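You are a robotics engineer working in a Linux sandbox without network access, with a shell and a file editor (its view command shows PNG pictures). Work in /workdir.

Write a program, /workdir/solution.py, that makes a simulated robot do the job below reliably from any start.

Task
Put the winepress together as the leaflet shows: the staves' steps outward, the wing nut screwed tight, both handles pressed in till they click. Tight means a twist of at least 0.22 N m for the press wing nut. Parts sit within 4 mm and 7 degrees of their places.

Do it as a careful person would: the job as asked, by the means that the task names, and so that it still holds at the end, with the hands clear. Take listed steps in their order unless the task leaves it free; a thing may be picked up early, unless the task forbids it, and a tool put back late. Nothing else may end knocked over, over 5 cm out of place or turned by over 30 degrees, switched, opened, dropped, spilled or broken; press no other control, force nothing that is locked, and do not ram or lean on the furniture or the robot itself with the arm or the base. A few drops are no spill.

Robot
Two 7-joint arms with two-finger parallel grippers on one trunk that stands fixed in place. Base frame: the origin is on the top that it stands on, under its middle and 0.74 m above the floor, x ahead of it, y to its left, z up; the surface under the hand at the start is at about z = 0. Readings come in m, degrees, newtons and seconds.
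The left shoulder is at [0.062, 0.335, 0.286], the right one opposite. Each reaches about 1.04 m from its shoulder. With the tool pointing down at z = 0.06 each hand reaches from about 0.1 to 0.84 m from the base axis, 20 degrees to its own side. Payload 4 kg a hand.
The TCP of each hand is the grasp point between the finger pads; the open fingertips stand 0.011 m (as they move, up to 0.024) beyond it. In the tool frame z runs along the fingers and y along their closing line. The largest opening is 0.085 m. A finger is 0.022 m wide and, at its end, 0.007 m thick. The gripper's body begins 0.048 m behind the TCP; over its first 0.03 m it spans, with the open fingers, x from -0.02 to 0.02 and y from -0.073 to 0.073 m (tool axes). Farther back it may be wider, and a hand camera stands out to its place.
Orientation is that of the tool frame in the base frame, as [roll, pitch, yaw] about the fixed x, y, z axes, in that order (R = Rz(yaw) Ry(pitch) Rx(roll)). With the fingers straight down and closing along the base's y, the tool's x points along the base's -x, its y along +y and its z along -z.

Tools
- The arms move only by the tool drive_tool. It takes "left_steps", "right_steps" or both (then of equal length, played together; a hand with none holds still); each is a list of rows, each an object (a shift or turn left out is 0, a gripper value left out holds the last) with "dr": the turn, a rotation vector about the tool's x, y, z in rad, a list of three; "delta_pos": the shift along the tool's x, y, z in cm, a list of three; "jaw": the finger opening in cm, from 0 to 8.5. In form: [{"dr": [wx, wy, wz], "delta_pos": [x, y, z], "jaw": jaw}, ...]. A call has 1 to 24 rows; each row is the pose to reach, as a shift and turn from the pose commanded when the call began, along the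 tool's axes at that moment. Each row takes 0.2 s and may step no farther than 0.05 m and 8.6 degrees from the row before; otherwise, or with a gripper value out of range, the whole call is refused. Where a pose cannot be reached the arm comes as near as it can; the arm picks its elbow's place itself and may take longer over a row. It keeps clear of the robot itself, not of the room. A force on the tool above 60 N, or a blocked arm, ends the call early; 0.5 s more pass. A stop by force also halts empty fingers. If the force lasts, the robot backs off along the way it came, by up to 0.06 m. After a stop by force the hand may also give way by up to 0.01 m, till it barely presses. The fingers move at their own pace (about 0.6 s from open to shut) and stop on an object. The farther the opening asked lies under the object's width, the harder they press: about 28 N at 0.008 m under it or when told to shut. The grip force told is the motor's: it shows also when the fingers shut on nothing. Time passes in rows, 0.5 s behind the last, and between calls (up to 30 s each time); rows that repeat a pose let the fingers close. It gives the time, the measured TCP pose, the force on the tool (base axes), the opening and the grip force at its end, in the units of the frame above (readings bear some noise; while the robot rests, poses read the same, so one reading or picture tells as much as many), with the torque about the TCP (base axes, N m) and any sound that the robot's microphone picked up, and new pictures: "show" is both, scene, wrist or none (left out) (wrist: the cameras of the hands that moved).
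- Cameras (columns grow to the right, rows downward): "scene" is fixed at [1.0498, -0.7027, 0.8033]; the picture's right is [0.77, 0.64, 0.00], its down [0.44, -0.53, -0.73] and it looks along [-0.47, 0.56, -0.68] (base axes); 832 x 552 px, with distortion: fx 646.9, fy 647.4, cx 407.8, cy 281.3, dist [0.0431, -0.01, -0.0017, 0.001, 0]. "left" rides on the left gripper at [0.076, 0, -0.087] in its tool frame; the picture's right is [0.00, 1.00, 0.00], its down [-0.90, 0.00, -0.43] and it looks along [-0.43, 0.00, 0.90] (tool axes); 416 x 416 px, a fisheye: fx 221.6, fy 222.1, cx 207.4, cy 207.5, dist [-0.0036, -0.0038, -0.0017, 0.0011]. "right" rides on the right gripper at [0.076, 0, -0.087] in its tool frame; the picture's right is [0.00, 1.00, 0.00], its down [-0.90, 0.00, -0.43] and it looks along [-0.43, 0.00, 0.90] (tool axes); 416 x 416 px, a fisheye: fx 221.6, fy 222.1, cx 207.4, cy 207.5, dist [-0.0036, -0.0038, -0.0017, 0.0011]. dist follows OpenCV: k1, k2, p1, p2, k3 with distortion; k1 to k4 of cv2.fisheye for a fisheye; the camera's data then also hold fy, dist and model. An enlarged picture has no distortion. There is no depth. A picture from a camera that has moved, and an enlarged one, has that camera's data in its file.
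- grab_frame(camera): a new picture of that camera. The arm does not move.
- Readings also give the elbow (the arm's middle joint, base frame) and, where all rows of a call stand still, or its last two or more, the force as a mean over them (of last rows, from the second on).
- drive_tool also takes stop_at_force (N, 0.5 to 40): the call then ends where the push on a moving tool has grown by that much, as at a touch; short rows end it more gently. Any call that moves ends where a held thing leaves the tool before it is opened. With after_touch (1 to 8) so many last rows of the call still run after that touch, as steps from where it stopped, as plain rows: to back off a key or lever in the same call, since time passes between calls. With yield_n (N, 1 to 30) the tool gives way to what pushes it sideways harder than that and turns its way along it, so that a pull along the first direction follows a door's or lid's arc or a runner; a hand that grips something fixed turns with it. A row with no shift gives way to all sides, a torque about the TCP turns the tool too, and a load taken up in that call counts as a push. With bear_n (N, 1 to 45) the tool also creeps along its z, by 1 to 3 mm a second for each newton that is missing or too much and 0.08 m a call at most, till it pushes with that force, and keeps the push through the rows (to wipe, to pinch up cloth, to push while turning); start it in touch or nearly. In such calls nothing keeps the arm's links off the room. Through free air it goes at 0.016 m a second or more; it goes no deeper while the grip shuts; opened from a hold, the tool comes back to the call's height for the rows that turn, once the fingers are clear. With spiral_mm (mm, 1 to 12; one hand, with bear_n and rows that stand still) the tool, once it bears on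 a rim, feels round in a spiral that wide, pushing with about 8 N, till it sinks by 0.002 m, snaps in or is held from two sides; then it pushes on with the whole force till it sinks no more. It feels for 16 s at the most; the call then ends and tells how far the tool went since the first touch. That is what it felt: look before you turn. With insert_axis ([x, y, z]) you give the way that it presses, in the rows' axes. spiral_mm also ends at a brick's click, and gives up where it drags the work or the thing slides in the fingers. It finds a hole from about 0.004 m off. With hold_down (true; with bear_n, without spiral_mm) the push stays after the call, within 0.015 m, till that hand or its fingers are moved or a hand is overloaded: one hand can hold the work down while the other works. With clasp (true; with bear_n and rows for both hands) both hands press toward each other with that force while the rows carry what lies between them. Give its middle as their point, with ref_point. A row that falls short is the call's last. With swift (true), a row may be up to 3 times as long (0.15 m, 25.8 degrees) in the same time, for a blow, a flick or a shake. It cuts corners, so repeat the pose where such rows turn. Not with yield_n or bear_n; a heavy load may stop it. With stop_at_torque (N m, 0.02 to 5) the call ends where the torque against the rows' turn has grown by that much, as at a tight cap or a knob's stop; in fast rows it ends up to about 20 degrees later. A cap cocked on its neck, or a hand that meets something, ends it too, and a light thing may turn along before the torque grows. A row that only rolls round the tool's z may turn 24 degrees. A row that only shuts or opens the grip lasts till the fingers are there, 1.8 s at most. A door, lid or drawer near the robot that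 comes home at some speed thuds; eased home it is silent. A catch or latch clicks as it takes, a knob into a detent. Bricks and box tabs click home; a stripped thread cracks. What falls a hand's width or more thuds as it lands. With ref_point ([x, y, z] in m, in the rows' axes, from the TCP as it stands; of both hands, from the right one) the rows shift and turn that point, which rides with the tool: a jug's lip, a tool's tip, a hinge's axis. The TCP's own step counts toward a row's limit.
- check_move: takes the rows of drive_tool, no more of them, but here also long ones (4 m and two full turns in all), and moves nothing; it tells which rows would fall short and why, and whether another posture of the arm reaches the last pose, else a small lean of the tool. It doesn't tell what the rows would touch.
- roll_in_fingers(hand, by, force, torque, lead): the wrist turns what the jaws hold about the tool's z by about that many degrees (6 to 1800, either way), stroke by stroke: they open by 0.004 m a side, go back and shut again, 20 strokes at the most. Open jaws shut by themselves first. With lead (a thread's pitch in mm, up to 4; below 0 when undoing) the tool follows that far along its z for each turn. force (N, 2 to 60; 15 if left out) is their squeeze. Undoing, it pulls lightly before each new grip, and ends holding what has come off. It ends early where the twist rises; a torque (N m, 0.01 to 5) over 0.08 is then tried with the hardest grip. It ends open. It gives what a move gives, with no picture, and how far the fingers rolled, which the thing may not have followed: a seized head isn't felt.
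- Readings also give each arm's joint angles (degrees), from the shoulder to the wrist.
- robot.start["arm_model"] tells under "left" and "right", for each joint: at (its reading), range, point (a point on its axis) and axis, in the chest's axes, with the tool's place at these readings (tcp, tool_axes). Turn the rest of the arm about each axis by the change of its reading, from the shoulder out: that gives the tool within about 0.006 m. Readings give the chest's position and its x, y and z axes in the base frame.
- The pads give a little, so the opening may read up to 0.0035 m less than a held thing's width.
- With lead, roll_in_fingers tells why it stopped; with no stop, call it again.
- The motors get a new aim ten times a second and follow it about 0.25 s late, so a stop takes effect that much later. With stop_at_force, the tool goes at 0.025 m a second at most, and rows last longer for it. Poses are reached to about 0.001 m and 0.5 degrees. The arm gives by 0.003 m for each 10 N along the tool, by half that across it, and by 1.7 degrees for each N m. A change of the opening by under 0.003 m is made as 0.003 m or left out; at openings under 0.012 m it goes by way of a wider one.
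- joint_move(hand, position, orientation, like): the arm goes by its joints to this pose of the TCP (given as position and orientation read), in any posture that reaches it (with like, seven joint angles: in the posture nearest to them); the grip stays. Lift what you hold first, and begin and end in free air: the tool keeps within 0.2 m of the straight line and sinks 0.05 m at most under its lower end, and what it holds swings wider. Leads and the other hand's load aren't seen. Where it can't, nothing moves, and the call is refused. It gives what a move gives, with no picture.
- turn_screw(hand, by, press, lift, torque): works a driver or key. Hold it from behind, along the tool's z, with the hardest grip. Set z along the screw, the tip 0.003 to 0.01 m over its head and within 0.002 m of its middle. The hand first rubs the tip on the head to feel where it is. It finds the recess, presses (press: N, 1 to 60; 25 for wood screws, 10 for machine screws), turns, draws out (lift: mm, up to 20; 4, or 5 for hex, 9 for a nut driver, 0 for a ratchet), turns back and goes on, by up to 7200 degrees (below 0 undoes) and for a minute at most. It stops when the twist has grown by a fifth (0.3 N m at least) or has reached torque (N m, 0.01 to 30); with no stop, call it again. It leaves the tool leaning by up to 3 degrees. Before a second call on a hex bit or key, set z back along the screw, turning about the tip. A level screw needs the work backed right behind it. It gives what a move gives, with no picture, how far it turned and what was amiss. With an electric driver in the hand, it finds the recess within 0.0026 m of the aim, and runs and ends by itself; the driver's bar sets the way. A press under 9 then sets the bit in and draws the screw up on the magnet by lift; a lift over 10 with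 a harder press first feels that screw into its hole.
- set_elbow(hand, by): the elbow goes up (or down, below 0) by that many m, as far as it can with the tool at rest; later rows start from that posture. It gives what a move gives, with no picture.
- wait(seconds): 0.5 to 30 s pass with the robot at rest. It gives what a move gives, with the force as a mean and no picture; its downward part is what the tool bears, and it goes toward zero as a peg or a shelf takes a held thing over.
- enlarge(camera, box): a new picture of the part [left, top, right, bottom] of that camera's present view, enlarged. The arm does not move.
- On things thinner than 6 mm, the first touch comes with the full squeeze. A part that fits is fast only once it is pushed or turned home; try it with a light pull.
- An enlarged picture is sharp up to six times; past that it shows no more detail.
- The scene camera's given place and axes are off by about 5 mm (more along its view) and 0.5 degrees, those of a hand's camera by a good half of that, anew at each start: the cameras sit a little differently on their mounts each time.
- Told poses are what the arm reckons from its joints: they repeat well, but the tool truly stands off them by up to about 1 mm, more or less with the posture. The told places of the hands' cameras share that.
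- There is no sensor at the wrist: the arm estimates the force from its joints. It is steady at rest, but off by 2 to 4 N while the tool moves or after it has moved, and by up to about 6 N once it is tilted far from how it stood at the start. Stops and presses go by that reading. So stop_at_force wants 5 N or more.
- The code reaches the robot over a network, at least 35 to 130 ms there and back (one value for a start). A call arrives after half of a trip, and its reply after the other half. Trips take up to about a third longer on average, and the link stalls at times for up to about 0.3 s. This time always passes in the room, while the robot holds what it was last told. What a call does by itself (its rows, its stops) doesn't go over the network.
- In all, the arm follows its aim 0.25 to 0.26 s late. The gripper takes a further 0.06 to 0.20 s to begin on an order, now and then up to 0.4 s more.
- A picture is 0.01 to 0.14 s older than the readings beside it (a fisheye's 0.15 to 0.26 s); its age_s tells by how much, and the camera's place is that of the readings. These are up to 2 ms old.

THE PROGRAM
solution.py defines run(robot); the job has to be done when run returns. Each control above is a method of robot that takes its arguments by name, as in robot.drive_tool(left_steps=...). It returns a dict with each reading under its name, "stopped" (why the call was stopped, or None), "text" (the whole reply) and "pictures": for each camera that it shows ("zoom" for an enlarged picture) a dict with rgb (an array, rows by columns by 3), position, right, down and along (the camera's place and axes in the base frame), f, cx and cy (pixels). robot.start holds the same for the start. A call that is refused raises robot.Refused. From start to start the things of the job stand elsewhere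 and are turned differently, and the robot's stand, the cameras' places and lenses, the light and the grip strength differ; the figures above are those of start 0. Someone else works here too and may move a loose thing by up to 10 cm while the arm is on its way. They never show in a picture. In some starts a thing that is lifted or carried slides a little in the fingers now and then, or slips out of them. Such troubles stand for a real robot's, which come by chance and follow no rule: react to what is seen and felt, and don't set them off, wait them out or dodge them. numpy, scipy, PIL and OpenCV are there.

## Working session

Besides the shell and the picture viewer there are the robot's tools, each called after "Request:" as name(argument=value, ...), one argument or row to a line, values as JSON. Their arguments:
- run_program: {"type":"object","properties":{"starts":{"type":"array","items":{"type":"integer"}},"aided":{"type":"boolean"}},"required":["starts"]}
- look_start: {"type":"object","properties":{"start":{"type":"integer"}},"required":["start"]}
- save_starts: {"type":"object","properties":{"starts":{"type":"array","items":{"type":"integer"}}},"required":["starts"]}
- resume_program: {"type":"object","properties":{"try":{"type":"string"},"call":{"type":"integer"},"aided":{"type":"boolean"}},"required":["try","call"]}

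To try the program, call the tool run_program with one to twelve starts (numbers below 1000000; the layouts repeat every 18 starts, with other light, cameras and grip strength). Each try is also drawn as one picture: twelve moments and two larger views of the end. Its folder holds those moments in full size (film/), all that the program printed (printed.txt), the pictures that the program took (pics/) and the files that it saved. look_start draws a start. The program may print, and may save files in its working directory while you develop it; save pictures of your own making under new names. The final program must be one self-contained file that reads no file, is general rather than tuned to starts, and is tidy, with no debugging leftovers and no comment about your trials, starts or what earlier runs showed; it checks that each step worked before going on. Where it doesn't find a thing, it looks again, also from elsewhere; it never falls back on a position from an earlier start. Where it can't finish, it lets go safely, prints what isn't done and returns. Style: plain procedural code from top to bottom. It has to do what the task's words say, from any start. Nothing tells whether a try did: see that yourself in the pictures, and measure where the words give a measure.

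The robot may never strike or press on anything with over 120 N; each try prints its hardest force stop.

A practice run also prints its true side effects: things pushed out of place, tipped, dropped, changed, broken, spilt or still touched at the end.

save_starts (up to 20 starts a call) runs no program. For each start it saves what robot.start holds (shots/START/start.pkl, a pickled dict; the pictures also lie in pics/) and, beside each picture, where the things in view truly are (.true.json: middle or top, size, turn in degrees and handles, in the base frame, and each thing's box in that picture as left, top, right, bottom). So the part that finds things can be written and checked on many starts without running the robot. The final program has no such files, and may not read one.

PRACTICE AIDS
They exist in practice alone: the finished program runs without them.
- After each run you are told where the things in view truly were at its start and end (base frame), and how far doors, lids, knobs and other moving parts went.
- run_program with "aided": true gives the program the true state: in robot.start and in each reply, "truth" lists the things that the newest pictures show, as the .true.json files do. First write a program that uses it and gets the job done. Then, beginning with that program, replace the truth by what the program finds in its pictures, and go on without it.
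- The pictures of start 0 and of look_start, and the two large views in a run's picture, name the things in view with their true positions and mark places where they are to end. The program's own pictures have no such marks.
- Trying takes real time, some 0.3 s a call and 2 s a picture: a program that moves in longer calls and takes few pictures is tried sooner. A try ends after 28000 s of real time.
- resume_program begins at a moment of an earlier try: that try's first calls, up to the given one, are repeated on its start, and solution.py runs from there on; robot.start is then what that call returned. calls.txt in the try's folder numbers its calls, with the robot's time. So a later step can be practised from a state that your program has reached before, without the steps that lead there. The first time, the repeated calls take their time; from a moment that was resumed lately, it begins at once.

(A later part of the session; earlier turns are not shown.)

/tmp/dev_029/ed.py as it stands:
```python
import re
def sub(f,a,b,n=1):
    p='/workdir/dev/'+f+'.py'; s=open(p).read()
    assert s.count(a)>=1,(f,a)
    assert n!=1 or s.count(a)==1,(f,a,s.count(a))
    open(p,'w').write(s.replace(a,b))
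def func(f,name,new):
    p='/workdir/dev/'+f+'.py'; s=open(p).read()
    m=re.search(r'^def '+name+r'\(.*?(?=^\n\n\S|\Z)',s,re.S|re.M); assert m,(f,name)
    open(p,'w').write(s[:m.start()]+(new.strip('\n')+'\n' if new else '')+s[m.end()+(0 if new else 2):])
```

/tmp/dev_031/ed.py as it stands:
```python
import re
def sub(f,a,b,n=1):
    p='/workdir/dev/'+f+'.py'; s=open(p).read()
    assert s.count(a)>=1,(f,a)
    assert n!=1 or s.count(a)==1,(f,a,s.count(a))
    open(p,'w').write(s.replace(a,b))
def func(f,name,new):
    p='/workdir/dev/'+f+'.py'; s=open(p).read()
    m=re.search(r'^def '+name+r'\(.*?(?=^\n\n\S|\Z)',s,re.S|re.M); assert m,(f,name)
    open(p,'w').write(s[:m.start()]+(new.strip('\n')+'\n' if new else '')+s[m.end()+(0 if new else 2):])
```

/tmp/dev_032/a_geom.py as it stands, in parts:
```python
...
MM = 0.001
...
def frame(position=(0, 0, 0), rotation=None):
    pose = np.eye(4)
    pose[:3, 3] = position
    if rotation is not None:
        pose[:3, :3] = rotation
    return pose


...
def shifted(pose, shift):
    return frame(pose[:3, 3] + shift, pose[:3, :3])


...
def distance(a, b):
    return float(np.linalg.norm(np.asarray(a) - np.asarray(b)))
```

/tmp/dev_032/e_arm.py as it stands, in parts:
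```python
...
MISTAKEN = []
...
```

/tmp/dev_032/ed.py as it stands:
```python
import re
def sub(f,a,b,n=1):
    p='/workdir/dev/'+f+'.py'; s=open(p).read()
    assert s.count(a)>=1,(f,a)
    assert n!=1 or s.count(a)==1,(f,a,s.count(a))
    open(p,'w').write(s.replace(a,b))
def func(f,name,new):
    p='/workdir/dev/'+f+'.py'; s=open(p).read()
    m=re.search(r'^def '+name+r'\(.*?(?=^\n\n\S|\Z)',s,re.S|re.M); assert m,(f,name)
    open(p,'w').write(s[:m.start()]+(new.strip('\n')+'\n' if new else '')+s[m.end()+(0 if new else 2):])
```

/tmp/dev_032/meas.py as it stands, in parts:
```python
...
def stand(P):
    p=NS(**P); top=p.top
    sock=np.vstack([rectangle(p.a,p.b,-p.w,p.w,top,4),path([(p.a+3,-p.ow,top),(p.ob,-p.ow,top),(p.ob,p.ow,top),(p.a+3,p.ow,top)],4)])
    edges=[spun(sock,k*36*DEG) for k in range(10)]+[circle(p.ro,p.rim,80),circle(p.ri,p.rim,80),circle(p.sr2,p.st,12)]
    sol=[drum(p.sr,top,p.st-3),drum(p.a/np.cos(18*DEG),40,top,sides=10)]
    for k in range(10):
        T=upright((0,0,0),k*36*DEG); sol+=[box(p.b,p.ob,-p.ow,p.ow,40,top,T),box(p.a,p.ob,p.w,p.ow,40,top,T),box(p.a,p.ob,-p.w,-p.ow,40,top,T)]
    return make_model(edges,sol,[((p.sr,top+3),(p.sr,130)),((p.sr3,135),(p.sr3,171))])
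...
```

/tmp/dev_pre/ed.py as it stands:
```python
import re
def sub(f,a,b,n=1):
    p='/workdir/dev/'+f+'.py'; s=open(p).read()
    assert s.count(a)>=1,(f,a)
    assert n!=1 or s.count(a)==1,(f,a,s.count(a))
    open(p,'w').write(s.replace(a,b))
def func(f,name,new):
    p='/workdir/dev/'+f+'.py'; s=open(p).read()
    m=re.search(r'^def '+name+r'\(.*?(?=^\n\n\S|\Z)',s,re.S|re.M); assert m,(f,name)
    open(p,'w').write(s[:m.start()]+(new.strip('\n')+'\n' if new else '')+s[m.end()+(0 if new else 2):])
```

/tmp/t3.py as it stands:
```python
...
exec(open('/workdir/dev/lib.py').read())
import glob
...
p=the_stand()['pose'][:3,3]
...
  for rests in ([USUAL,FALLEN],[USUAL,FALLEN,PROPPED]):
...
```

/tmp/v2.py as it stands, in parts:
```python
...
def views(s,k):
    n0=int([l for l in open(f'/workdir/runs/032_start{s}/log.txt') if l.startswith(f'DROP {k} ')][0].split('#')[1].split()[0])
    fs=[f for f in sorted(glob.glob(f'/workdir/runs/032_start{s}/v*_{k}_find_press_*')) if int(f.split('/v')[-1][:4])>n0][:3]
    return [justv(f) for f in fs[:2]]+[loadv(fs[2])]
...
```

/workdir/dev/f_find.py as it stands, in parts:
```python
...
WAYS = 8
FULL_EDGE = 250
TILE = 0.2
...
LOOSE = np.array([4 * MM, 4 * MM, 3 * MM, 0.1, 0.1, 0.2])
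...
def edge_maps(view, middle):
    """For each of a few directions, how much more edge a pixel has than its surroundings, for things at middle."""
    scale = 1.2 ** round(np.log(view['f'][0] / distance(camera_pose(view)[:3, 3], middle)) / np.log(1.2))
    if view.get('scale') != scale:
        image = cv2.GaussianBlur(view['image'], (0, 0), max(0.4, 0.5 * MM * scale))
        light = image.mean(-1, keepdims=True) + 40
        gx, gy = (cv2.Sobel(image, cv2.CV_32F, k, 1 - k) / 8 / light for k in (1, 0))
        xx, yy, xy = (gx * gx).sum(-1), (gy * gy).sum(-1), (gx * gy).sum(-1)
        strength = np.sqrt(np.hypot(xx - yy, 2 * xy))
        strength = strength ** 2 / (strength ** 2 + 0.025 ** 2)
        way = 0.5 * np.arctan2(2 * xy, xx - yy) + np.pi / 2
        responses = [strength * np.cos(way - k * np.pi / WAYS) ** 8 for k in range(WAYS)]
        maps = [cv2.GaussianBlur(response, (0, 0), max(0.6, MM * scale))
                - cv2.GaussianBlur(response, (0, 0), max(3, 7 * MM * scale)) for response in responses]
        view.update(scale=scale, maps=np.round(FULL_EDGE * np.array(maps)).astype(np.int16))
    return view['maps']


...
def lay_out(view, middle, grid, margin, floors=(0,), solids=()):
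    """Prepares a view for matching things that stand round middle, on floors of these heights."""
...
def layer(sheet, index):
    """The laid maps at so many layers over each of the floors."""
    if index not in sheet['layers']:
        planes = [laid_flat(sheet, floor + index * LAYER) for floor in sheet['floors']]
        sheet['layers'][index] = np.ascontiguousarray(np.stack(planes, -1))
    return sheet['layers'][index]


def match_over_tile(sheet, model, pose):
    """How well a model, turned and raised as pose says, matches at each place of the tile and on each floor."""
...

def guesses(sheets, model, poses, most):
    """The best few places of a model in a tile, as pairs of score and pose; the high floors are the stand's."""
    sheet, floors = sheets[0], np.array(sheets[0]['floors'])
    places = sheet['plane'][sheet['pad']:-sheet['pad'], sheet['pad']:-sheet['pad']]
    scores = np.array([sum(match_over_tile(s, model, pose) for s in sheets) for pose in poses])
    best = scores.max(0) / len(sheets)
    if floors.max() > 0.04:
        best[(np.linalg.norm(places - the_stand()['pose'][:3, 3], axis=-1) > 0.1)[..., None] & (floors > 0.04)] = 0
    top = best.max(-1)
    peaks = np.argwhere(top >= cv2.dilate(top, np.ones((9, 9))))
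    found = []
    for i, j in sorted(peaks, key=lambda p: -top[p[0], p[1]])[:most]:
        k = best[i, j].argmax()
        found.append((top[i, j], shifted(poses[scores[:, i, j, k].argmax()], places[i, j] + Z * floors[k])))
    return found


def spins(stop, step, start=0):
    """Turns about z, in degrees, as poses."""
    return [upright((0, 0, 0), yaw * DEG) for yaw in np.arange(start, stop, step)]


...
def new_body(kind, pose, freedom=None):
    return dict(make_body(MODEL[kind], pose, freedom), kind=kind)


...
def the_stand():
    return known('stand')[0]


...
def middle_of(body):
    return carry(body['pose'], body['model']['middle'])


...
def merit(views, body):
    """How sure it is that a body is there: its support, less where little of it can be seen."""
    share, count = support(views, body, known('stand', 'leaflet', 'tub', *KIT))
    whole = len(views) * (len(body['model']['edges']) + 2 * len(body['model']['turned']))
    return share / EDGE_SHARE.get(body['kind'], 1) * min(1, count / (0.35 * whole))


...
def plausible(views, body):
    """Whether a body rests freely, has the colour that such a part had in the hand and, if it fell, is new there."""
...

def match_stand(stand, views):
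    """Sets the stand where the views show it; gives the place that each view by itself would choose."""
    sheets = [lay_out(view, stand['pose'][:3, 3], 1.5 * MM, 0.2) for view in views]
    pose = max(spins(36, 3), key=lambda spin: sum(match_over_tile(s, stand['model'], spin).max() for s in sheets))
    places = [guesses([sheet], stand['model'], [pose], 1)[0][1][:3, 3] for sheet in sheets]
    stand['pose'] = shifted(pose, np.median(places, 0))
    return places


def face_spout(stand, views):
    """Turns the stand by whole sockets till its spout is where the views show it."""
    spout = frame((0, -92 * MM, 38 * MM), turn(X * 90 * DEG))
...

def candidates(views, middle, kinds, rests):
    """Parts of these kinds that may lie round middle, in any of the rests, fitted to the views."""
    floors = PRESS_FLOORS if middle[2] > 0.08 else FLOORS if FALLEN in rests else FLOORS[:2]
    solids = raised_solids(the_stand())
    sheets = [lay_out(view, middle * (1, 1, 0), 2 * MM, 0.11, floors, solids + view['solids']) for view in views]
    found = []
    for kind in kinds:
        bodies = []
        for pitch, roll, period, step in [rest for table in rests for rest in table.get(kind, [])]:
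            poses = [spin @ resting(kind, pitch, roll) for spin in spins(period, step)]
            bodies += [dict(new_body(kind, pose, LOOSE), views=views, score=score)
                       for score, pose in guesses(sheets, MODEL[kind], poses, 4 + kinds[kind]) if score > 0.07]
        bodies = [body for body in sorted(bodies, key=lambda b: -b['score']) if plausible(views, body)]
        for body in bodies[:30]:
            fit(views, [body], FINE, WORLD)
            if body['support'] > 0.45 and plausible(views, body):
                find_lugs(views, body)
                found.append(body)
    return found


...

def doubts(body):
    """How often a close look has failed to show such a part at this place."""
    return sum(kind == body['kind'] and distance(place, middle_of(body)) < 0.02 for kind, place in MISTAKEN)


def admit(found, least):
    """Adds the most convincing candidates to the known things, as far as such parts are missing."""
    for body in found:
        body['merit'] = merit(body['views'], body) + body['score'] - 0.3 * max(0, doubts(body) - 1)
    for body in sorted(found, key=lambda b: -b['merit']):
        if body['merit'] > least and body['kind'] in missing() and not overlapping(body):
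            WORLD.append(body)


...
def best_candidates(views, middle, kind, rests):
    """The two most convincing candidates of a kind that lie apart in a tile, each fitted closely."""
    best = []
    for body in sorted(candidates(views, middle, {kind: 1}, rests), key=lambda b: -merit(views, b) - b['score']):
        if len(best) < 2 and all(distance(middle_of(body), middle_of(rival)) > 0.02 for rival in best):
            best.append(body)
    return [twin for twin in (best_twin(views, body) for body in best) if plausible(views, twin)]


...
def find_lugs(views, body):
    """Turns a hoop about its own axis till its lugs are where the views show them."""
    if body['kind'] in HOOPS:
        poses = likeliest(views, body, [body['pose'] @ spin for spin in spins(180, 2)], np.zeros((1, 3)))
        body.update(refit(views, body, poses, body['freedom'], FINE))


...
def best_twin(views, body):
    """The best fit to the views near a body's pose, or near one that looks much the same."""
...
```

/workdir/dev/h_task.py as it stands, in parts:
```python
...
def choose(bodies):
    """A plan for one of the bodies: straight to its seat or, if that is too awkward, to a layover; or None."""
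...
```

```bash
cd /workdir/dev; cat e_arm.py; cat y_log.py z_drop.py x_dev.py lib.py
```

```text
# ---------------------------------------------------------------- arms

HANDS = ('left', 'right')
CAMERAS = HANDS + ('scene',)
UPPER_ARM, FOREARM = 0.4208, 0.3143
DOWN = np.diag([1.0, -1.0, -1.0])
LINK = {}
READ = {}
ARM = {}
LENS = {}
TINT = {}
UNTOUCHED = {}
LOST = {}
WORLD = []
FITTED = []
MISTAKEN = []
BOTCHED = []
EMPTIED = set()
HEARD = set()


class Trouble(Exception):
    """A step did not work out."""


class Lost(Exception):
    """The job cannot be finished."""


def other(hand):
    return HANDS[1 - HANDS.index(hand)]


def hand_for(point):
    return 'left' if point[1] > 0 else 'right'


def tool(hand):
    angles = READ[hand + '_orientation']
    return frame(READ[hand + '_position'], Rotation.from_euler('xyz', angles, degrees=True).as_matrix())


def opening(hand):
    return READ[hand + '_opening']


def force(hand):
    return np.array(READ[hand + '_force'], float)


def act(control, **arguments):
    """Calls one of the robot's controls and keeps the readings and the held parts' poses up to date."""
    reply = getattr(LINK['robot'], control)(**arguments)
    READ.update(reply)
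    for line_of_text in reply['text'].splitlines():
        if line_of_text.startswith('heard'):
            HEARD.update(re.findall('[a-z]+', line_of_text))
    for hand in HANDS:
        if ARM[hand]['held']:
            ARM[hand]['held']['pose'] = tool(hand) @ ARM[hand]['grip']
    return reply


def connect(robot):
    for store in (LINK, READ, TINT, UNTOUCHED, LOST, WORLD, FITTED, MISTAKEN, BOTCHED, EMPTIED, HEARD):
        store.clear()
    LINK['robot'] = robot
    READ.update(robot.start)
    reset_mounts()
    for camera, picture in robot.start['pictures'].items():
        LENS[camera] = make_view(picture, camera)
    for hand in HANDS:
        shoulder = np.array(robot.start['arm_model'][hand]['point'][1]) + READ['chest position']
        ARM[hand] = dict(aim=tool(hand), held=None, grip=None, shoulder=shoulder,
                         eye=inverse(tool(hand)) @ LENS[hand]['told'])


def pointing(position, yaw, lean=(0, 0, 0)):
    """A tool pose: fingers down, the camera on the side given by yaw, then leaned by a turn vector."""
    return frame(position, turn(lean) @ turn(Z * yaw) @ DOWN)


def wrist_of(pose):
    return pose[:3, 3] - 0.3095 * pose[:3, 2]


def bearing(hand, pose):
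    return heading(wrist_of(pose) - ARM[hand]['shoulder'])


def yaw_and_lean(hand, pose):
    """The inverse of pointing, with the yaw that lies within the last joint's range."""
    lean = swing(-Z, pose[:3, 2])
    ahead = bearing(hand, pose)
    return ahead + wrap(heading(lean.T @ pose[:3, 0]) - ahead), turn_vector(lean)


def posture(hand, pose):
    """The joint angles (degrees) that reach a pose with the elbow up, and the arm's stretch."""
    span = wrist_of(pose) - ARM[hand]['shoulder']
    stretch, upper, fore = np.linalg.norm(span), UPPER_ARM, FOREARM
    elbow = np.arccos(np.clip((stretch ** 2 - upper ** 2 - fore ** 2) / (2 * upper * fore), -1, 1))
    shoulder = angle_between(span, Z) - np.arctan2(fore * np.sin(elbow), upper + fore * np.cos(elbow))
    local = (turn(Z * heading(span)) @ turn(Y * (shoulder + elbow))).T @ pose[:3, :3]
    twist, bend = heading(local[:, 2]), angle_between(local[:, 2], Z)
    roll = wrap(heading((turn(Z * twist) @ turn(Y * bend)).T @ local[:, 0]) - np.pi)
    side = np.sign(ARM[hand]['shoulder'][1])
    return np.array([-side * heading(span), shoulder, 0, elbow, side * twist, bend, side * roll]) / DEG, stretch


def strain(hand, pose):
    """How awkward a pose is for the arm: 0 is easy, 1 or more is out of reach."""
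    angles, stretch = posture(hand, pose)
    return max(0, (stretch - 0.66) / 0.058, (0.31 - stretch) / 0.06, (angles[5] - 100) / 14, (28 - angles[5]) / 20,
               (abs(angles[4]) - 50) / 50, (abs(angles[6]) - 110) / 50)


def eased(hand, pose):
    """The pose, with the tool leaned away from the shoulder or toward it as far as the arm needs to reach it."""
    axis = DEG * level(bearing(hand, pose) - np.pi / 2)
    for _ in range(40):
        stretch = distance(wrist_of(pose), ARM[hand]['shoulder'])
        if 0.255 < stretch < 0.72:
            break
        pose = frame(pose[:3, 3], turn(axis * np.sign(stretch - 0.5)) @ pose[:3, :3])
    return pose


def between(hand, start, goal, step=0.04, swivel=7.3 * DEG):
    """Poses along the straight way from start to goal, the goal included."""
    (yaw0, lean0), (yaw1, lean1) = yaw_and_lean(hand, start), yaw_and_lean(hand, goal)
    angle = abs(yaw1 - yaw0) + distance(lean0, lean1)
    count = int(max(1, np.ceil(distance(start[:3, 3], goal[:3, 3]) / step), np.ceil(angle / swivel)))
    return [pointing(start[:3, 3] + s * (goal[:3, 3] - start[:3, 3]), yaw0 + s * (yaw1 - yaw0),
                     lean0 + s * (lean1 - lean0)) for s in np.arange(1, count + 1) / count]


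def rows_to(hand, poses):
    steps = [inverse(ARM[hand]['aim']) @ pose for pose in poses]
    return [dict(delta_pos=(100 * s[:3, 3]).tolist(), dr=turn_vector(s).tolist()) for s in steps]


def drive(hand, poses, jaw=None, **options):
    """Drives through the poses, in as many calls as it takes; gives the last reply."""
    arm = ARM[hand]
    while True:
        batch, poses = poses[:24], poses[24:]
        rows = rows_to(hand, batch)
        if jaw is not None:
            rows[0]['jaw'] = float(np.clip(100 * jaw, 0, 8.5))
        reply = act('drive_tool', **{hand + '_steps': rows}, **options)
        arm['aim'] = tool(hand) if reply['stopped'] or 'bear_n' in options else batch[-1]
        if arm['held'] and (opening(hand) < arm['width'] - 5 * MM or 'left the tool' in str(reply['stopped'])):
            lost, arm['held'] = arm['held'], None
            forget(lost)
            LOST[lost['kind']] = middle_of(lost)
            set_jaw(hand, arm['width'] + 6 * MM)
            raise Trouble(f'the {NAME[lost["kind"]]} slipped out of the fingers')
        if reply['stopped'] or not poses:
            return reply


def settle(hand):
    """In free air the tool stands where it was told to, so its reading mends the reckoned aim."""
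    miss = inverse(ARM[hand]['aim']) @ tool(hand)
    far = np.linalg.norm(miss[:3, 3]) > 1.5 * MM or np.linalg.norm(turn_vector(miss)) > 0.8 * DEG
    share = 1.0 if far else 0.3
    ARM[hand]['aim'] = ARM[hand]['aim'] @ frame(share * miss[:3, 3], turn(share * turn_vector(miss)))


def go(hand, *goals, jaw=None, step=0.04):
    """Moves through free air along straight lines."""
    poses, start = [], ARM[hand]['aim']
    if jaw is None and all(np.allclose(goal, start, atol=0.2 * MM) for goal in goals):
        return
    for goal in goals:
        poses += between(hand, start, goal, step)
        start = goal
    reply = drive(hand, poses + poses[-1:], jaw)
    settle(hand)
    if reply['stopped']:
        raise Trouble(f'the {hand} arm was stopped: {reply["stopped"]}')


def set_jaw(hand, jaw):
    drive(hand, [ARM[hand]['aim']], jaw)


def swing_to(hand, pose):
    """Goes to a pose high over the table by the joints, into the elbow-up posture."""
    angles = Rotation.from_matrix(pose[:3, :3]).as_euler('xyz', degrees=True)
    act('joint_move', hand=hand, position=pose[:3, 3].tolist(), orientation=angles.tolist(),
        like=posture(hand, pose)[0].tolist())
    ARM[hand]['aim'] = tool(hand)


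def home(hand):
    return pointing((0.46, np.sign(ARM[hand]['shoulder'][1]) * 0.32, 0.41), 0)


def aside(hand):
    """Where a hand waits while the other one works on its side of the table."""
    side = np.sign(ARM[hand]['shoulder'][1])
    return pointing((0.33, side * 0.6, 0.41), side * 45 * DEG)


def rise():
    """Takes both hands from wherever they start up and over to their homes."""
    for hand in HANDS:
        drive(hand, [shifted(tool(hand), Z * share * (0.42 - tool(hand)[2, 3])) for share in np.arange(1, 6) / 5])
    for hand in HANDS:
        swing_to(hand, home(hand))


# ---------------------------------------------------------------- looking

def eye_of(camera, pose=None):
    """A camera's told pose, now or with its hand at the given pose."""
    if camera == 'scene':
        return LENS[camera]['told']
    return (tool(camera) if pose is None else pose) @ ARM[camera]['eye']


def aiming(hand, target, yaw, tilt, away):
    """The tool pose from which the hand's camera has the target in the middle of its picture."""
    pose = pointing((0, 0, 0), yaw, tilt * level(yaw + np.pi / 2))
    return shifted(pose, target - carry(eye_of(hand, pose), Z * away))


def robot_solids(camera):
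    solids = []
    for hand in HANDS:
        boxes = hand_boxes(opening(hand))
        solids += placed(boxes[:11] if hand == camera else boxes, tool(hand))
        joints = [ARM[hand]['shoulder'], np.array(READ[hand + '_elbow']), wrist_of(tool(hand))]
        for a, b in zip(joints[:-1], joints[1:]):
            solids.append(drum(50, -40, distance(a, b) / MM + 40, frame(a, swing(Z, b - a)), 8))
    return solids


def look(camera, points=None, margin=10 * MM):
    """A new view: the camera's whole picture, or the part around the points, enlarged."""
    if points is None:
        picture = act('grab_frame', camera=camera)['pictures'][camera]
        return make_view(picture, camera, robot_solids(camera))
    lens = dict(LENS[camera], told=eye_of(camera))
    around = np.vstack([np.atleast_2d(points) + s * margin * axis for axis in lens['told'][:3, :2].T for s in (1, -1)])
    uv, size = project(lens, around), np.array(lens['image'].shape[1::-1])
    low, high = np.clip(uv.min(0), 0, size), np.clip(uv.max(0), 0, size)
    half = np.minimum(max((high - low).max() / 2, 30), size / 2)
    middle = np.clip((low + high) / 2, half, size - half)
    corners = [int(value) for value in np.r_[middle - half, middle + half]]
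    picture = act('enlarge', camera=camera, box=corners)['pictures']['zoom']
    return make_view(picture, camera, robot_solids(camera))


def extent(body):
    """Points that span a body, in the base frame."""
    return carry(body['pose'], body['model']['edges'][::3, :3])

import sys, traceback, copy
T0=time.time()
def _tag(): return f"[{READ.get('clock',0):.0f}s #{CALLS[0]} {time.time()-T0:.0f}r]"
CALLS=[0]; LASTFIT={}
def _wrap(name,after=None,before=None):
    f=globals()[name]
    def g(*a,**k):
        s=before(*a,**k) if before else None
        try: r=f(*a,**k)
        except Trouble as t:
            if after and name in('sight','study','watch','seen_seated','see_nut'): _shots(name+'_bad')
            raise
        if after: after(r,s,*a,**k)
        return r
    globals()[name]=g
def _act(r,s,control,**k):
    CALLS[0]+=1
    if control in('enlarge','grab_frame'): return
    x=' '.join(l for l in r['text'].splitlines() if not l.startswith(('left','right','chest','clock','truth')))
    if x.strip():
        h='left' if 'left_steps' in k or k.get('hand')=='left' else 'right'
        x=x.replace('the commanded pose is now the measured one','').replace('by the amount asked','')
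        print('     ',_tag(),sys._getframe(3).f_code.co_name,h[0],tool(h)[:3,3]*1000,'F',force(h),'Tz',twist(h),'o',opening(h),x[:200])
_wrap('act',_act)
def _fit(r,s,views,bodies,reaches,others=(),**k): LASTFIT.update(views=views,bodies=bodies,others=others)
_wrap('fit',_fit)
def _shots(tag,bodies=None):
    if LASTFIT: show(f"{len(FITTED)}_{tag}",LASTFIT['views'],bodies or LASTFIT['bodies'],[o for o in LASTFIT['others'] if not bodies or not any(o is b for b in bodies)])
def _sup(): return ' '.join(f"{b['kind']}={b['support']:.2f}/{b['shown']}" for b in LASTFIT['bodies'])
def _d(a,b): return f"{(b[:3,3]-a[:3,3])*1000} {turn_vector(b@inverse(a))/DEG}"
def _b(hand,body,*a): return body['pose'].copy(),the_stand()['pose'].copy()
def _sight(r,s,hand,body): print('  sight',_tag(),r,_d(s[0],body['pose']),'z',round(body['pose'][2,3]*1000,1),'tilt',round(tilt_of(body['pose'])/DEG),f"{merit(LASTFIT['views'],body):.2f}"); _shots('sight',[body])
_wrap('sight',_sight,_b)
def _study(r,s,body): print('  study',_tag(),middle_of(body)*1000,'up',body['pose'][2,:3],'low',round(points_of(body)[:,2].min()*1000,1),f"{merit(LASTFIT['views'],body):.2f}"); _shots('study',[body])
_wrap('study',_study)
def _watch(r,s,hand,cams,target=None):
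    b=ARM[hand]['held']; R=tool(hand)[:3,:3].T
    print('  watch',_tag(),R@(b['pose'][:3,3]-s[0][:3,3])*1000,R@turn_vector(b['pose']@inverse(s[0]))/DEG,'st',(the_stand()['pose']-s[1])[:2,3]*1000,round(wrap(yaw_of(the_stand()['pose'])-yaw_of(s[1]))/DEG,1),_sup()); _shots('watch')
_wrap('watch',_watch,lambda hand,*a:_b(hand,ARM[hand]['held']))
def _seat(r,s,body,*a): print('  seat',_tag(),r,P(inverse(the_stand()['pose']@body['seat'])@body['pose']),'st',(the_stand()['pose']-s[1])[:2,3]*1000,_sup()); _shots('seat')
_wrap('seen_seated',_seat,lambda body,*a:_b(0,body))
def _nut(r,s,views,nut): print('  nut',_tag(),(nut['pose'][:3,3]-the_stand()['pose'][:3,3])*1000,'slip',round(wrap(yaw_of(nut['pose'])-yaw_of(s[0]),np.pi)/DEG,1),'stand',the_stand()['pose'][:2,3]*1000,round(yaw_of(the_stand()['pose'])/DEG,1),_sup())
_wrap('see_nut',_nut,_b)
_wrap('tighten',lambda r,s,hand,a:print('  tighten',r,twist(hand)))
def _take(plan,picky):
    h=plan['hand']; e=plan['goal']@inverse(plan['grip'])
    print('  take',_tag(),h,plan['start'][:3,3]*1000,f"cost {plan['cost']:.1f} crowd {plan['crowding']:.1f} lean {lean_of(plan['start'])/DEG:.0f},{lean_of(e)/DEG:.0f} w {plan['width']*1000:.0f} jaw {plan['jaw']*1000:.0f}",'RELAY'*('layovers' in plan))
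_wrap('take',lambda r,s,p,k:r or print('  PUT BACK'),_take)
_wrap('push_in',lambda r,s,hand,end,sl:print('  push',_tag(),r,(tool(hand)-end)[:3,3]*1000,'F',force(hand),'o',opening(hand),'q',np.round(READ[hand+'_joint angles']).astype(int)))
_wrap('press_handle',lambda r,s,b:print('  pressed',_tag(),HEARD))
def _world(r,s,*a):
    if len(FITTED)+len(EMPTIED)>0: print('world',_tag(),' '.join(f"{b['kind']}({middle_of(b)[0]*1000:.0f},{middle_of(b)[1]*1000:.0f},{middle_of(b)[2]*1000:.0f};{yaw_of(b['pose'])/DEG:.0f},{tilt_of(b['pose'])/DEG:.0f}|{b.get('merit',0):.2f})" for b in known(ORDER[len(FITTED)]) if 'merit' in b),missing()); return
    print('world',_tag(),' '.join(f"{b['kind']}({b['pose'][0,3]*1000:.0f},{b['pose'][1,3]*1000:.0f},{b['pose'][2,3]*1000:.0f};{yaw_of(b['pose'])/DEG:.0f},{tilt_of(b['pose'])/DEG:.0f}|{b.get('merit',b.get('support',0)):.2f})" for b in WORLD if b['kind']!='stave' or 'merit' in b),missing())
for n in('survey','search_tiles'): _wrap(n,_world)
def _look(v,s,camera,*a):
    if sys._getframe(2).f_code.co_name=='calibrate': return
    f=sys._getframe(2); f=f.f_back if f.f_code.co_name=='<listcomp>' else f
    if f.f_code.co_name=='calibrate': return
    W=[{k:x for k,x in b.items() if k not in('views','model')} for b in WORLD]
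    A={h:dict(ARM[h],held=None if not ARM[h]['held'] else [b is ARM[h]['held'] for b in WORLD].index(True)) for h in HANDS}
    R={k:x for k,x in READ.items() if k not in('pictures','truth')}; R['TINT']=TINT; R['LOST']=LOST
    pickle.dump((dict(v,maps=None,scale=None,image=cv2.imencode('.jpg',np.clip(v['image']+.5,0,255).astype('u1'),[1,98,cv2.IMWRITE_JPEG_SAMPLING_FACTOR,cv2.IMWRITE_JPEG_SAMPLING_FACTOR_444])[1]),W,A,R,MOUNT,FITTED),open(f'v{CALLS[0]:04d}_{len(FITTED)}_{f.f_code.co_name}_{camera}.pkl','wb'))
_wrap('look',_look)
def _go(r,s,hand,*g,**k):
    if ARM[hand]['held'] and g and sys._getframe(2).f_code.co_name=='cross': LEGS.append(f"{distance(s[:2,3],tool(hand)[:2,3])*1000:.0f}@{points_of(ARM[hand]['held'])[:,2].min()*1000:.0f}")
LEGS=[]
_wrap('go',_go,lambda hand,*g,**k:tool(hand))
_wrap('cross',lambda r,s,*a:LEGS and print('  legs',*[l for l in LEGS if int(l.split('@')[0])>3]),lambda *a:LEGS.clear())
def _state():
    strip=lambda b:{k:v for k,v in b.items() if k!='views'}
    W=[strip(b) for b in WORLD]; A={h:dict(ARM[h],held=None if not ARM[h]['held'] else W[[b is ARM[h]['held'] for b in WORLD].index(True)]) for h in HANDS}
    pickle.dump((MOUNT,A,W,{c:dict(v,image=np.zeros(v['image'].shape[:2],'u1')) for c,v in LENS.items()},FITTED,(MISTAKEN,EMPTIED,TINT,{c:dict(v,maps=None,scale=None) for c,v in UNTOUCHED.items()}),CALLS[0]),open(f'state{len(FITTED)}.pkl','wb'))
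_wrap('review_press',lambda r,s:print('  review',_tag(),'JAMMED'*bool(the_stand().get('jammed'))))
_wrap('put_aside',lambda r,s,h:print('  aside',_tag()))
def _build(n): print(f'== {len(FITTED)} {ORDER[n-1]}',_tag()); _state()
_wrap('build',None,_build)
_run=run
def run(robot):
    try:
        if RESUME:
            m,a,w,l,f,mi,c=pickle.load(open(RESUME,'rb')); LINK['robot']=robot; READ.update(robot.start)
            MOUNT.update(m); ARM.update(a); WORLD[:]=w; LENS.update(l); FITTED[:]=f; MISTAKEN[:]=mi[0]; EMPTIED.update(mi[1]); TINT.update(mi[2]); UNTOUCHED.update(mi[3]); CALLS[0]=c
            g=globals(); real=g['build']; skip=[len(f)]
            def b2(kind):
                if skip[0]: skip[0]-=1
                else: real(kind)
            for n in('connect','calibrate','survey','swing_to','rise'): g[n]=lambda *a:None
            g['build']=b2
        _run(robot)
        print('END',_tag(),len(FITTED),'stand',P(the_stand()['pose']))
        for k,p in FITTED: print('   ',k,f'r {np.hypot(*p[:2,3])*1000:.1f} z {p[2,3]*1000:.1f} tilt {tilt_of(p)/DEG:.1f} yaw {yaw_of(p)/DEG:.1f}',end=';')
        v=[look(c,extent(the_stand()),.01) for c in CAMERAS]
        cv2.imwrite('final.jpg',np.hstack([cv2.resize(np.clip(x['image'],0,255).astype('u1')[...,::-1],(416,416)) for x in v]))
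    except Exception: print(traceback.format_exc())
RESUME=None


RNG=np.random.RandomState(); LEFT=[None]; SNAP=[]
OVER={}; WAY={int(k) for k in RNG.permutation(9)[:1]}
OVER[int(RNG.choice([10,10,11,11]))]=RNG.uniform(0,.015)
if RNG.rand()<.5: OVER[12]=RNG.uniform(0,.04)
WAY.add(int(RNG.choice([12,13,14,15,16,17,18])))
TURN={int(RNG.choice([17,18]))} if RNG.rand()<.4 else set(); LEAF=set()
def _in(name):
    f=sys._getframe(1)
    while f:
        if f.f_code.co_name==name: return True
        f=f.f_back
def _drop(hand,poses,i):
    arm=ARM[hand]; k=len(FITTED); part=(poses+poses[-1:]*2)[:i+3]; rows=rows_to(hand,part); rows[i]['jaw']=min(8.5,100*arm['width']+.6)
    lost=arm['held']; act('drive_tool',**{hand+'_steps':rows}); arm['aim']=tool(hand); arm['held']=None
    forget(lost); LOST[lost['kind']]=middle_of(lost); print('DROP',k,lost['kind'],_tag(),middle_of(lost)*1000,'low',round(points_of(lost)[:,2].min()*1000),'r',round(distance(middle_of(lost)[:2],the_stand()['pose'][:2,3])*1000))
    SNAP.append(k)
    raise Trouble('dropped on purpose')
_go0=go
def go(hand,*goals,jaw=None,step=0.04):
    arm=ARM[hand]; k=len(FITTED)
    if arm['held'] and goals and (k in WAY and _in('cross') or k in OVER and _in('insert')):
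        poses,start=[],arm['aim']
        for g in goals: poses+=between(hand,start,g,min(step,.02)); start=g
        prev=arm['aim']
        if LEFT[0] is None: LEFT[0]=RNG.uniform(0.015,0.2)
        for i,p in enumerate(poses[:21]):
            LEFT[0]-=distance(p[:3,3],prev[:3,3]); prev=p
            if k in WAY and LEFT[0]<0: WAY.discard(k); _drop(hand,poses,i)
            r=distance((p@arm['grip'])[:2,3],the_stand()['pose'][:2,3])
            if k in OVER and r<OVER[k]+(.058 if k<10 else .003): del OVER[k]; _drop(hand,poses,i)
    return _go0(hand,*goals,jaw=jaw,step=step)
_fp0=find_press
def find_press():
    v=_fp0()
    if SNAP:
        m=LOST[ORDER[len(FITTED)]]*(1,1,0); w=tile_views(m+.05*Z)
        cv2.imwrite(f'drop{SNAP.pop():02d}.jpg',np.hstack([cv2.resize(np.clip(x['image'],0,255).astype('u1')[...,::-1],(416,416)) for x in w]))
    return v
_pi0=push_in
def push_in(hand,end,slack):
    r=_pi0(hand,end,slack); k=len(FITTED)
    if r and k in TURN:
        TURN.clear(); c=the_stand()['pose'][:3,3]; p=ARM[hand]['held']['pose'][:3,3]; a=RNG.uniform(8,20)*DEG; A=ARM[hand]['aim']
        drive(hand,[shifted(A,turn(Z*s)@(p-c)-(p-c)) for s in list(np.linspace(0,a,10))+[a,a-4*DEG,a-4*DEG]]); print('TURNED',k,round(a/DEG),_tag(),force(hand))
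    return r
_ins0=insert
def insert(hand):
    k=len(FITTED); arm=ARM[hand]
    if k in LEAF and known('leaflet'):
        LEAF.clear(); L=known('leaflet')[0]['pose']; side=1 if hand=='left' else -1; body=arm['held']
        for _ in range(200):
            spot=carry(L,(RNG.uniform(-.13,-.02),side*RNG.uniform(.225,.25),0)); goal=shifted(upright((0,0,0),RNG.uniform(0,6.28))@resting('handle',84,0),spot+.005*Z)
            end=goal@inverse(arm['grip'])
            if awkward(hand,end)<9 and crowding(hand,end,arm['width'],obstacles(hand))[0]<.5 and way_round(hand,shifted(end,.02*Z),hand_points(.04),obstacles(hand)) is not None:
                travel(hand,shifted(end,.02*Z)); go(hand,end); arm['held']=None; set_jaw(hand,arm['width']+.006); go(hand,shifted(end,.02*Z))
                forget(body); LOST['handle']=middle_of(body); print('LEAF',k,carry(inverse(L),spot)*1000,_tag()); SNAP.append(k)
                raise Trouble('laid by the leaflet')
    return _ins0(hand)
def _limit(name):
    f=globals()[name]
    def g(*a):
        if time.time()-T0>LIMIT: raise Lost('test time is up')
        return f(*a)
    globals()[name]=g
LIMIT=5400
for n in('add_part','search_tiles','plan_take'): _limit(n)
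_build0=build
def build(count):
    LEFT[0]=None
    _build0(count)


import pickle,time
np.set_printoptions(precision=2,suppress=True,linewidth=170)
SHOT=[0]
def draw(v,bodies,others=(),k=1.5):
    im=cv2.resize(np.clip(v['image'],0,255).astype('u1')[...,::-1],None,fx=k,fy=k,interpolation=cv2.INTER_CUBIC)
    for b in bodies:
        e=seen_edges(v,b,list(bodies)+list(others))
        if len(e)<4: continue
        uv=project(v,carry(b['pose'],e[:,:3])); _,_,miss,clear,sc=match_edges(v,b['pose'],e,1.2*MM)
        for p,m,c,s in zip(uv,miss,clear,sc):
            cv2.circle(im,tuple(np.round((p+.5)*k-.5).astype(int)),1,(0,255,255) if c>.25 and abs(m)<max(.8*MM,1/s) else (255,0,255),-1)
    return im
def show(tag,views,bodies,others=()):
    for v in views:
        SHOT[0]+=1; cv2.imwrite(f'd{SHOT[0]:03d}_{tag}.jpg',draw(v,bodies,others))
def P(T): return f'{T[:3,3]*1000} {turn_vector(T)/DEG}'
def save(name): pickle.dump((MOUNT,ARM,WORLD,LENS),open('/workdir/dev/'+name+'.pkl','wb'))
def load(robot,name):
    m,a,w,l=pickle.load(open('/workdir/dev/'+name+'.pkl','rb')); LINK['robot']=robot; READ.update(robot.start)
    MOUNT.update(m); ARM.update(a); WORLD[:]=w; LENS.update(l)
def add(kind,pose,**kw):
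    b=dict(make_body(MODEL[kind],pose,FLAT),kind=kind,**kw); WORLD.append(b); return b
def get(kind,k=0): return [b for b in WORLD if b['kind']==kind][k]
import builtins
def print(*a,**k):
    with open('log.txt','a') as f: builtins.print(*a,**k,file=f)
def rep(tag,h,r=None):
    d=tool(h)[:3,3]-ARM[h]['aim'][:3,3]
    print(tag,'t',READ['clock'],tool(h)[:3,3]*1000,'F',force(h),'T',READ[h+'_torque'],'o',opening(h),READ[h+'_grasp_force'],'|',' '.join(l for l in READ['text'].splitlines() if not l.startswith(('left','right','chest','clock','truth')))[:300])

import time,sys,pickle,json,os; sys.path.insert(0,'/workdir/dev')
from mont import mont
exec(''.join(open('/workdir/dev/'+f+'.py').read() for f in ['a_geom','b_shapes','c_parts','d_fit','e_arm','f_find','g_plan','h_task','x_dev'] if os.path.exists('/workdir/dev/'+f+'.py')))
import builtins; print=builtins.print
def survey_data(k):
    o,_,a,r=pickle.load(open(f'/workdir/runs/020_start{k}/survey.pkl','rb'))
    for v in o.values(): v['image']=v['image'].astype('f')
    ARM.update(a); READ.update(r); reset_mounts(); return o
def ray(v,u,w):
    T=camera_pose(v); d=np.r_[(np.array([u,w])-v['c'])/v['f'],1.]
    for _ in range(30): d[:2]+=(np.array([u,w])-pixels(v,d))/v['f']*(1 if v['lens']!='fisheye' else 1+d[:2]@d[:2]*.5)
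    return T[:3,3],unit(T[:3,:3]@d)
def tri(*rays):
    A=sum(np.eye(3)-np.outer(d,d) for c,d in rays); b=sum((np.eye(3)-np.outer(d,d))@c for c,d in rays); p=np.linalg.solve(A,b); return p*1000,[round(np.linalg.norm(np.cross(p-c,d))*1000,1) for c,d in rays]
def onz(r,z): return (r[0]+r[1]*(z-r[0][2])/r[1][2])*1000
KS=(0,1,2,3,4,5,6,7,8,9,10,11,13,14,16,17)
def tiles_data(k):
    import glob
    cal,whole,tiles,m,sp,a,l,r=pickle.load(open(glob.glob(f'/workdir/runs/02[12]_start{k}/survey.pkl')[0],'rb'))
    for v in cal+list(whole.values())+sum(tiles.values(),[]): v['image']=v['image'].astype('f')
    ARM.update(a); READ.update(r); LENS.update(l); MOUNT.update(m); WORLD.clear(); return cal,whole,tiles,sp
def truth(k): return json.load(open(f'/workdir/shots/{k}/pics/000_scene.true.json'))['things']
def u8(v): return np.ascontiguousarray(np.clip(v['image'],0,255).astype('u1')[...,::-1])
def yaws(lo,hi,step): return [upright((0,0,0),a*DEG) for a in np.arange(lo,hi,step)]
def ready(k):
    cal,whole,tiles,sp=tiles_data(k); m,sp,nu=pickle.load(open('/workdir/dev/cals.pkl','rb'))[k]; MOUNT.update(m)
    for v,n in zip(cal,nu): v['nudge']=n
    st=add('stand',sp); return cal,whole,tiles,st
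def loadv(f):
    v,W,A,R,M,F=pickle.load(open(f,'rb')); v['image']=cv2.imdecode(v['image'],1).astype('f')
    WORLD[:]=[dict(b,model=MODEL[b['kind']]) for b in W]; FITTED[:]=F; MOUNT.update(M); READ.update(R); TINT.clear(); TINT.update(R.get('TINT',{})); LINK.clear(); LOST.clear(); LOST.update(R.get('LOST') or ({k:R['last'] for k in KIT} if R.get('last') is not None else {}))
    for k,p in F: the_stand()['model']=joined(the_stand()['model'],MODEL[k],p)
    for h in HANDS: ARM[h]=dict(A[h],held=None if A[h]['held'] is None else WORLD[A[h]['held']])
    return v
def justv(f):
    v=pickle.load(open(f,'rb'))[0]; v['image']=cv2.imdecode(v['image'],1).astype('f'); return v
```

```bash
cd /workdir/runs; for k in 12 13 14 15 16 17 18 19 20 21 22 23; do d=033_start$k; echo "== $k $(ls -t --time-style=full-iso -l $d | sed -n 2,4p | awk '{print $7,$9}' | tr '\n' ' ')"; grep -o '\[[0-9]*s #[0-9]* [0-9]*r\]' $d/log.txt | tail -1; ls $d | grep '^v' | tail -1; cat $d/printed.txt 2>/dev/null | tail -2; done; cat /tmp/t3.py
```

```text
== 12 23:29:33.905939921 film 23:29:16.537939287 pics 23:27:16.425934897 v0071_0_tile_views_scene.pkl 
[104s #67 387r]
v0071_0_tile_views_scene.pkl
== 13 00:14:26.927696870 v0518_10_tile_views_scene.pkl 00:14:26.862038347 pics 00:14:25.549838073 v0517_10_tile_views_right.pkl 
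[808s #514 3052r]
v0518_10_tile_views_scene.pkl
== 14 00:54:08.778125404 film 00:52:59.460053153 final.jpg 00:52:59.455419763 v0849_17_run_scene.pkl 
[1575s #846 5498r]
v0849_17_run_scene.pkl
== 15 00:07:13.798022519 film 00:04:34.091189396 v0422_10_study_right.pkl 00:04:34.066016680 pics 
[579s #409 2466r]
v0422_10_study_right.pkl
== 16 23:50:14.609985268 log.txt 23:50:14.471732984 d097_10_sight.jpg 23:50:12.511307460 v0342_10_sight_left.pkl 
[552s #342 1641r]
v0342_10_sight_left.pkl
== 17 00:14:15.474762923 v0492_11_study_left.pkl 00:14:15.450037930 pics 00:14:10.164952180 v0489_11_study_left.pkl 
[795s #479 3048r]
v0492_11_study_left.pkl
== 18 00:44:21.806103950 film 00:43:11.483141699 final.jpg 00:43:11.476903629 v0880_12_run_scene.pkl 
[1530s #877 4890r]
v0880_12_run_scene.pkl
== 19 00:53:17.146123517 film 00:52:19.491894085 final.jpg 00:52:19.487143435 v0823_17_run_scene.pkl 
[1469s #820 5519r]
v0823_17_run_scene.pkl
== 20 00:53:23.250123740 film 00:52:13.607048366 final.jpg 00:52:13.602027856 v0923_10_run_scene.pkl 
[1730s #920 5510r]
v0923_10_run_scene.pkl
== 21 00:53:38.830124309 film 00:52:30.834718789 final.jpg 00:52:30.830273089 v0951_12_run_scene.pkl 
[1827s #948 5533r]
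v0951_12_run_scene.pkl
== 22 23:50:18.889985424 log.txt 23:50:06.547639786 d088_8_watch.jpg 23:50:06.523436417 d087_8_watch.jpg 
[561s #357 1723r]
v0355_8_watch_scene.pkl
== 23 00:54:00.406125098 film 00:52:19.675387284 final.jpg 00:52:19.670408864 v0911_10_run_scene.pkl 
[1725s #908 5435r]
v0911_10_run_scene.pkl
import resource
exec(open('/workdir/dev/lib.py').read())
import glob
print('base',rss())
d='033_start12'
UNTOUCHED.update(pickle.load(open(f'{d}/state0.pkl','rb'))[5][3])
vs=[loadv(f) for f in sorted(glob.glob(f'{d}/v007[01]*'))]; print([v['image'].shape for v in vs],rss())
p=the_stand()['pose'][:3,3]
for m in (p,p+.11*Z):
  for rests in ([USUAL,FALLEN],[USUAL,FALLEN,PROPPED]):
    t=time.time(); b=best_candidates(vs,m,'stave',rests); print(round(time.time()-t),rss(),[((middle_of(x)-p)*1000,round(tilt_of(x['pose'])/DEG),round(merit(vs,x),2),round(float(x['score']),2)) for x in b])
```

```bash
cd /workdir/dev; cp -r /workdir/dev /tmp/dev_033; cat > /tmp/e1.py <<'EOF'
exec(open('/workdir/dev/ed.py').read())
func('f_find','guesses','''def guesses(sheets, model, poses, most):
    """The best few places of a model in a tile, as pairs of score and pose; the high floors are the stand's."""
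    sheet, floors = sheets[0], np.array(sheets[0]['floors'])
    places = sheet['plane'][sheet['pad']:-sheet['pad'], sheet['pad']:-sheet['pad']]
    best, winner = np.float32(-1), np.int16(0)
    for index, pose in enumerate(poses):
        score = sum(match_over_tile(s, model, pose) for s in sheets) / len(sheets)
        best, winner = np.maximum(best, score), np.where(score > best, np.int16(index), winner)
    if floors.max() > 0.04:
        best[(np.linalg.norm(places - the_stand()['pose'][:3, 3], axis=-1) > 0.1)[..., None] & (floors > 0.04)] = 0
    top = best.max(-1)
    peaks = np.argwhere(top >= cv2.dilate(top, np.ones((9, 9))))
    found = []
    for i, j in sorted(peaks, key=lambda p: -top[p[0], p[1]])[:most]:
        k = best[i, j].argmax()
        found.append((top[i, j], shifted(poses[winner[i, j, k]], places[i, j] + Z * floors[k])))
    return found
''')
func('f_find','match_stand','''def match_stand(stand, views):
    """Sets the stand where the views show it; gives the place that each view by itself would choose."""
    found = []
    for view in views:
        sheet = lay_out(view, stand['pose'][:3, 3], 1.5 * MM, 0.2)
        found.append([guesses([sheet], stand['model'], [spin], 1)[0] for spin in spins(36, 3)])
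    poses = [pose for _, pose in max(zip(*found), key=lambda one_turn: sum(score for score, _ in one_turn))]
    places = [pose[:3, 3] for pose in poses]
    stand['pose'] = frame(np.median(places, 0), poses[0][:3, :3])
    return places
''')
sub('f_find',"""        sheet['layers'][index] = np.ascontiguousarray(np.stack(planes, -1))
""","""        sheet['layers'][index] = np.ascontiguousarray(np.stack(planes, -1))
""")
sub('f_find',"dict(new_body(kind, pose, LOOSE), views=views, score=score)","dict(new_body(kind, pose, LOOSE), score=score)")
sub('f_find',"""                find_lugs(views, body)
                found.append(body)
    return found
""","""                find_lugs(views, body)
                found.append(rated(views, body))
    return sorted(found, key=lambda b: -b['merit'])
""")
sub('f_find','''def doubts(body):
    """How often a close look has failed to show such a part at this place."""
    return sum(kind == body['kind'] and distance(place, middle_of(body)) < 0.02 for kind, place in MISTAKEN)


''','')
sub('f_find','''def candidates(views''','''def doubts(body):
    """How often a close look has failed to show such a part at this place."""
    return sum(kind == body['kind'] and distance(place, middle_of(body)) < 0.02 for kind, place in MISTAKEN)


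def rated(views, body):
    return dict(body, merit=merit(views, body) + body['score'] - 0.3 * max(0, doubts(body) - 1))


def candidates(views''')
sub('f_find','''    for body in found:
        body['merit'] = merit(body['views'], body) + body['score'] - 0.3 * max(0, doubts(body) - 1)
''','')
sub('f_find',"""    for body in sorted(candidates(views, middle, {kind: 1}, rests), key=lambda b: -merit(views, b) - b['score']):
""","""    for body in candidates(views, middle, {kind: 1}, rests):
""")
sub('f_find',"    return [twin for twin in (best_twin(views, body) for body in best) if plausible(views, twin)]",
"    return [rated(views, twin) for twin in (best_twin(views, body) for body in best) if plausible(views, twin)]")
sub('f_find','''in any of the rests, fitted to the views."""''','''in any of the rests, fitted to the views; the best first."""''')
EOF
python3 /tmp/e1.py; grep -n "rated" f_find.py; cd /workdir/runs; python3 /tmp/t3.py; cat /tmp/t.py
```

```text
304:def rated(views, body):
325:                found.append(rated(views, body))
437:    return [rated(views, twin) for twin in (best_twin(views, body) for body in best) if plausible(views, twin)]
550:    return max(trials, key=lambda rated: rated[0])[1]
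563:    best, pose = max(fits, key=lambda rated: rated[0])
base (87, 87)
[(416, 416, 3), (550, 832, 3)] (104, 103)
9 (239, 190) [(array([-97.  ,  33.2 ,  58.31]), 90, 0.6, 0.09)]
28 (240, 190) [(array([21.11, 92.67, 56.72]), 141, 0.61, 0.15), (array([-24.83, 108.38,  34.96]), 39, 0.66, 0.11)]
3 (331, 190) []
36 (331, 190) []
exec(open('/workdir/dev/lib.py').read())
import glob
def show_world(): print('   ',' '.join(f"{b['kind']}({b['pose'][0,3]*1000:.0f},{b['pose'][1,3]*1000:.0f},{b['pose'][2,3]*1000:.0f};{yaw_of(b['pose'])/DEG:.0f},{tilt_of(b['pose'])/DEG:.0f}|{b.get('merit',b.get('support',0)):.2f})" for b in WORLD if b['kind']!='stave' or 'merit' in b),missing())
withdraw=lambda:None
for d in sys.argv[1:]:
    fs=sorted(glob.glob(d+'/v00[0-4]*_0_*.pkl')); fs=[f for f in fs if 'dictcomp' in f or 'survey' in f or 'tile_views' in f]
    loadv(fs[0]); UNTOUCHED.clear(); it=iter(fs); look=lambda *a:justv(next(it))
    t=time.time(); survey(); print(d,round(time.time()-t)); show_world()
    print('   ',[l for l in open(d+'/log.txt') if l.startswith('world')][0].split('] ',1)[1].strip())
```

```bash
cd /workdir/dev; cat > /tmp/e1.py <<'EOF'
exec(open('/workdir/dev/ed.py').read())
sub('f_find','FULL_EDGE = 250','FULL_EDGE = 125')
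sub('f_find','.astype(np.int16))','.astype(np.int8))')
sub('f_find',"max(trials, key=lambda rated: rated[0])[1]","max(trials, key=lambda pair: pair[0])[1]")
sub('f_find',"max(fits, key=lambda rated: rated[0])","max(fits, key=lambda pair: pair[0])")
EOF
python3 /tmp/e1.py; cd /workdir/runs; python3 /tmp/t3.py; python3 /tmp/t.py 033_start14 033_start18
```

```text
base (87, 87)
[(416, 416, 3), (550, 832, 3)] (105, 104)
9 (194, 185) [(array([-96.97,  33.19,  58.43]), 90, 0.6, 0.09)]
29 (194, 186) [(array([21.11, 92.67, 56.72]), 141, 0.61, 0.15), (array([-24.83, 108.38,  34.96]), 39, 0.66, 0.11)]
2 (218, 186) []
32 (218, 186) []
033_start14 19
    stand(485,46,-0;84,0|0.98) mat(560,325,0;-0,0|0.76) rack(561,-254,0;1,0|0.51) leaflet(364,96,-0;-1,0|0.76) tub(367,-528,0;-0,0|0.94) plate(464,-334,9;-1,0|1.30) collar(366,-240,1;0,0|1.25) block(524,-212,8;33,2|1.21) block(512,-120,8;82,1|1.14) nut(661,481,7;128,8|1.10) narrow(475,380,9;90,0|1.05) handle(465,277,16;-46,84|1.02) wide(650,244,8;3,0|0.97) handle(445,286,14;-100,82|0.95) {}
    stand(485,46,-0;84,0|0.98) mat(560,325,0;-0,0|0.77) rack(561,-253,0;1,0|0.52) leaflet(364,96,-0;-1,0|0.77) tub(374,-528,0;-0,0|0.97) plate(464,-334,9;-1,0|1.31) collar(366,-240,1;0,0|1.27) block(524,-212,8;33,2|1.21) block(512,-120,8;82,2|1.14) nut(661,481,7;128,8|1.11) narrow(474,380,9;90,0|1.05) handle(465,277,16;-47,84|1.03) handle(445,286,15;-101,83|1.00) wide(650,244,8;-177,0|0.97) {}
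033_start18 19
    stand(533,-80,-0;-119,0|0.98) mat(571,232,0;-3,0|0.77) rack(564,-355,-0;-0,0|0.55) leaflet(374,-29,0;1,0|0.76) tub(368,-629,-0;-0,0|0.98) block(516,-258,8;0,1|1.35) collar(417,-289,9;0,1|1.31) plate(459,-470,8;-1,0|1.28) nut(680,371,9;134,1|1.23) block(487,-383,7;16,3|1.22) narrow(488,291,9;-93,0|1.11) handle(543,181,17;179,84|1.03) handle(427,159,15;50,84|0.91) wide(651,177,4;86,0|0.81) {}
    stand(533,-80,-0;-119,0|0.98) mat(571,232,0;-3,0|0.76) rack(564,-355,-0;-0,0|0.54) leaflet(374,-29,0;1,0|0.76) tub(368,-629,-0;-0,0|0.98) block(515,-258,8;0,1|1.35) collar(417,-289,9;0,1|1.32) plate(459,-470,8;-1,0|1.29) nut(680,371,9;134,1|1.24) block(487,-383,7;16,2|1.23) narrow(488,291,9;87,0|1.09) handle(543,181,17;178,84|1.02) wide(652,172,8;87,0|0.99) handle(427,159,15;58,84|0.87) {}
```

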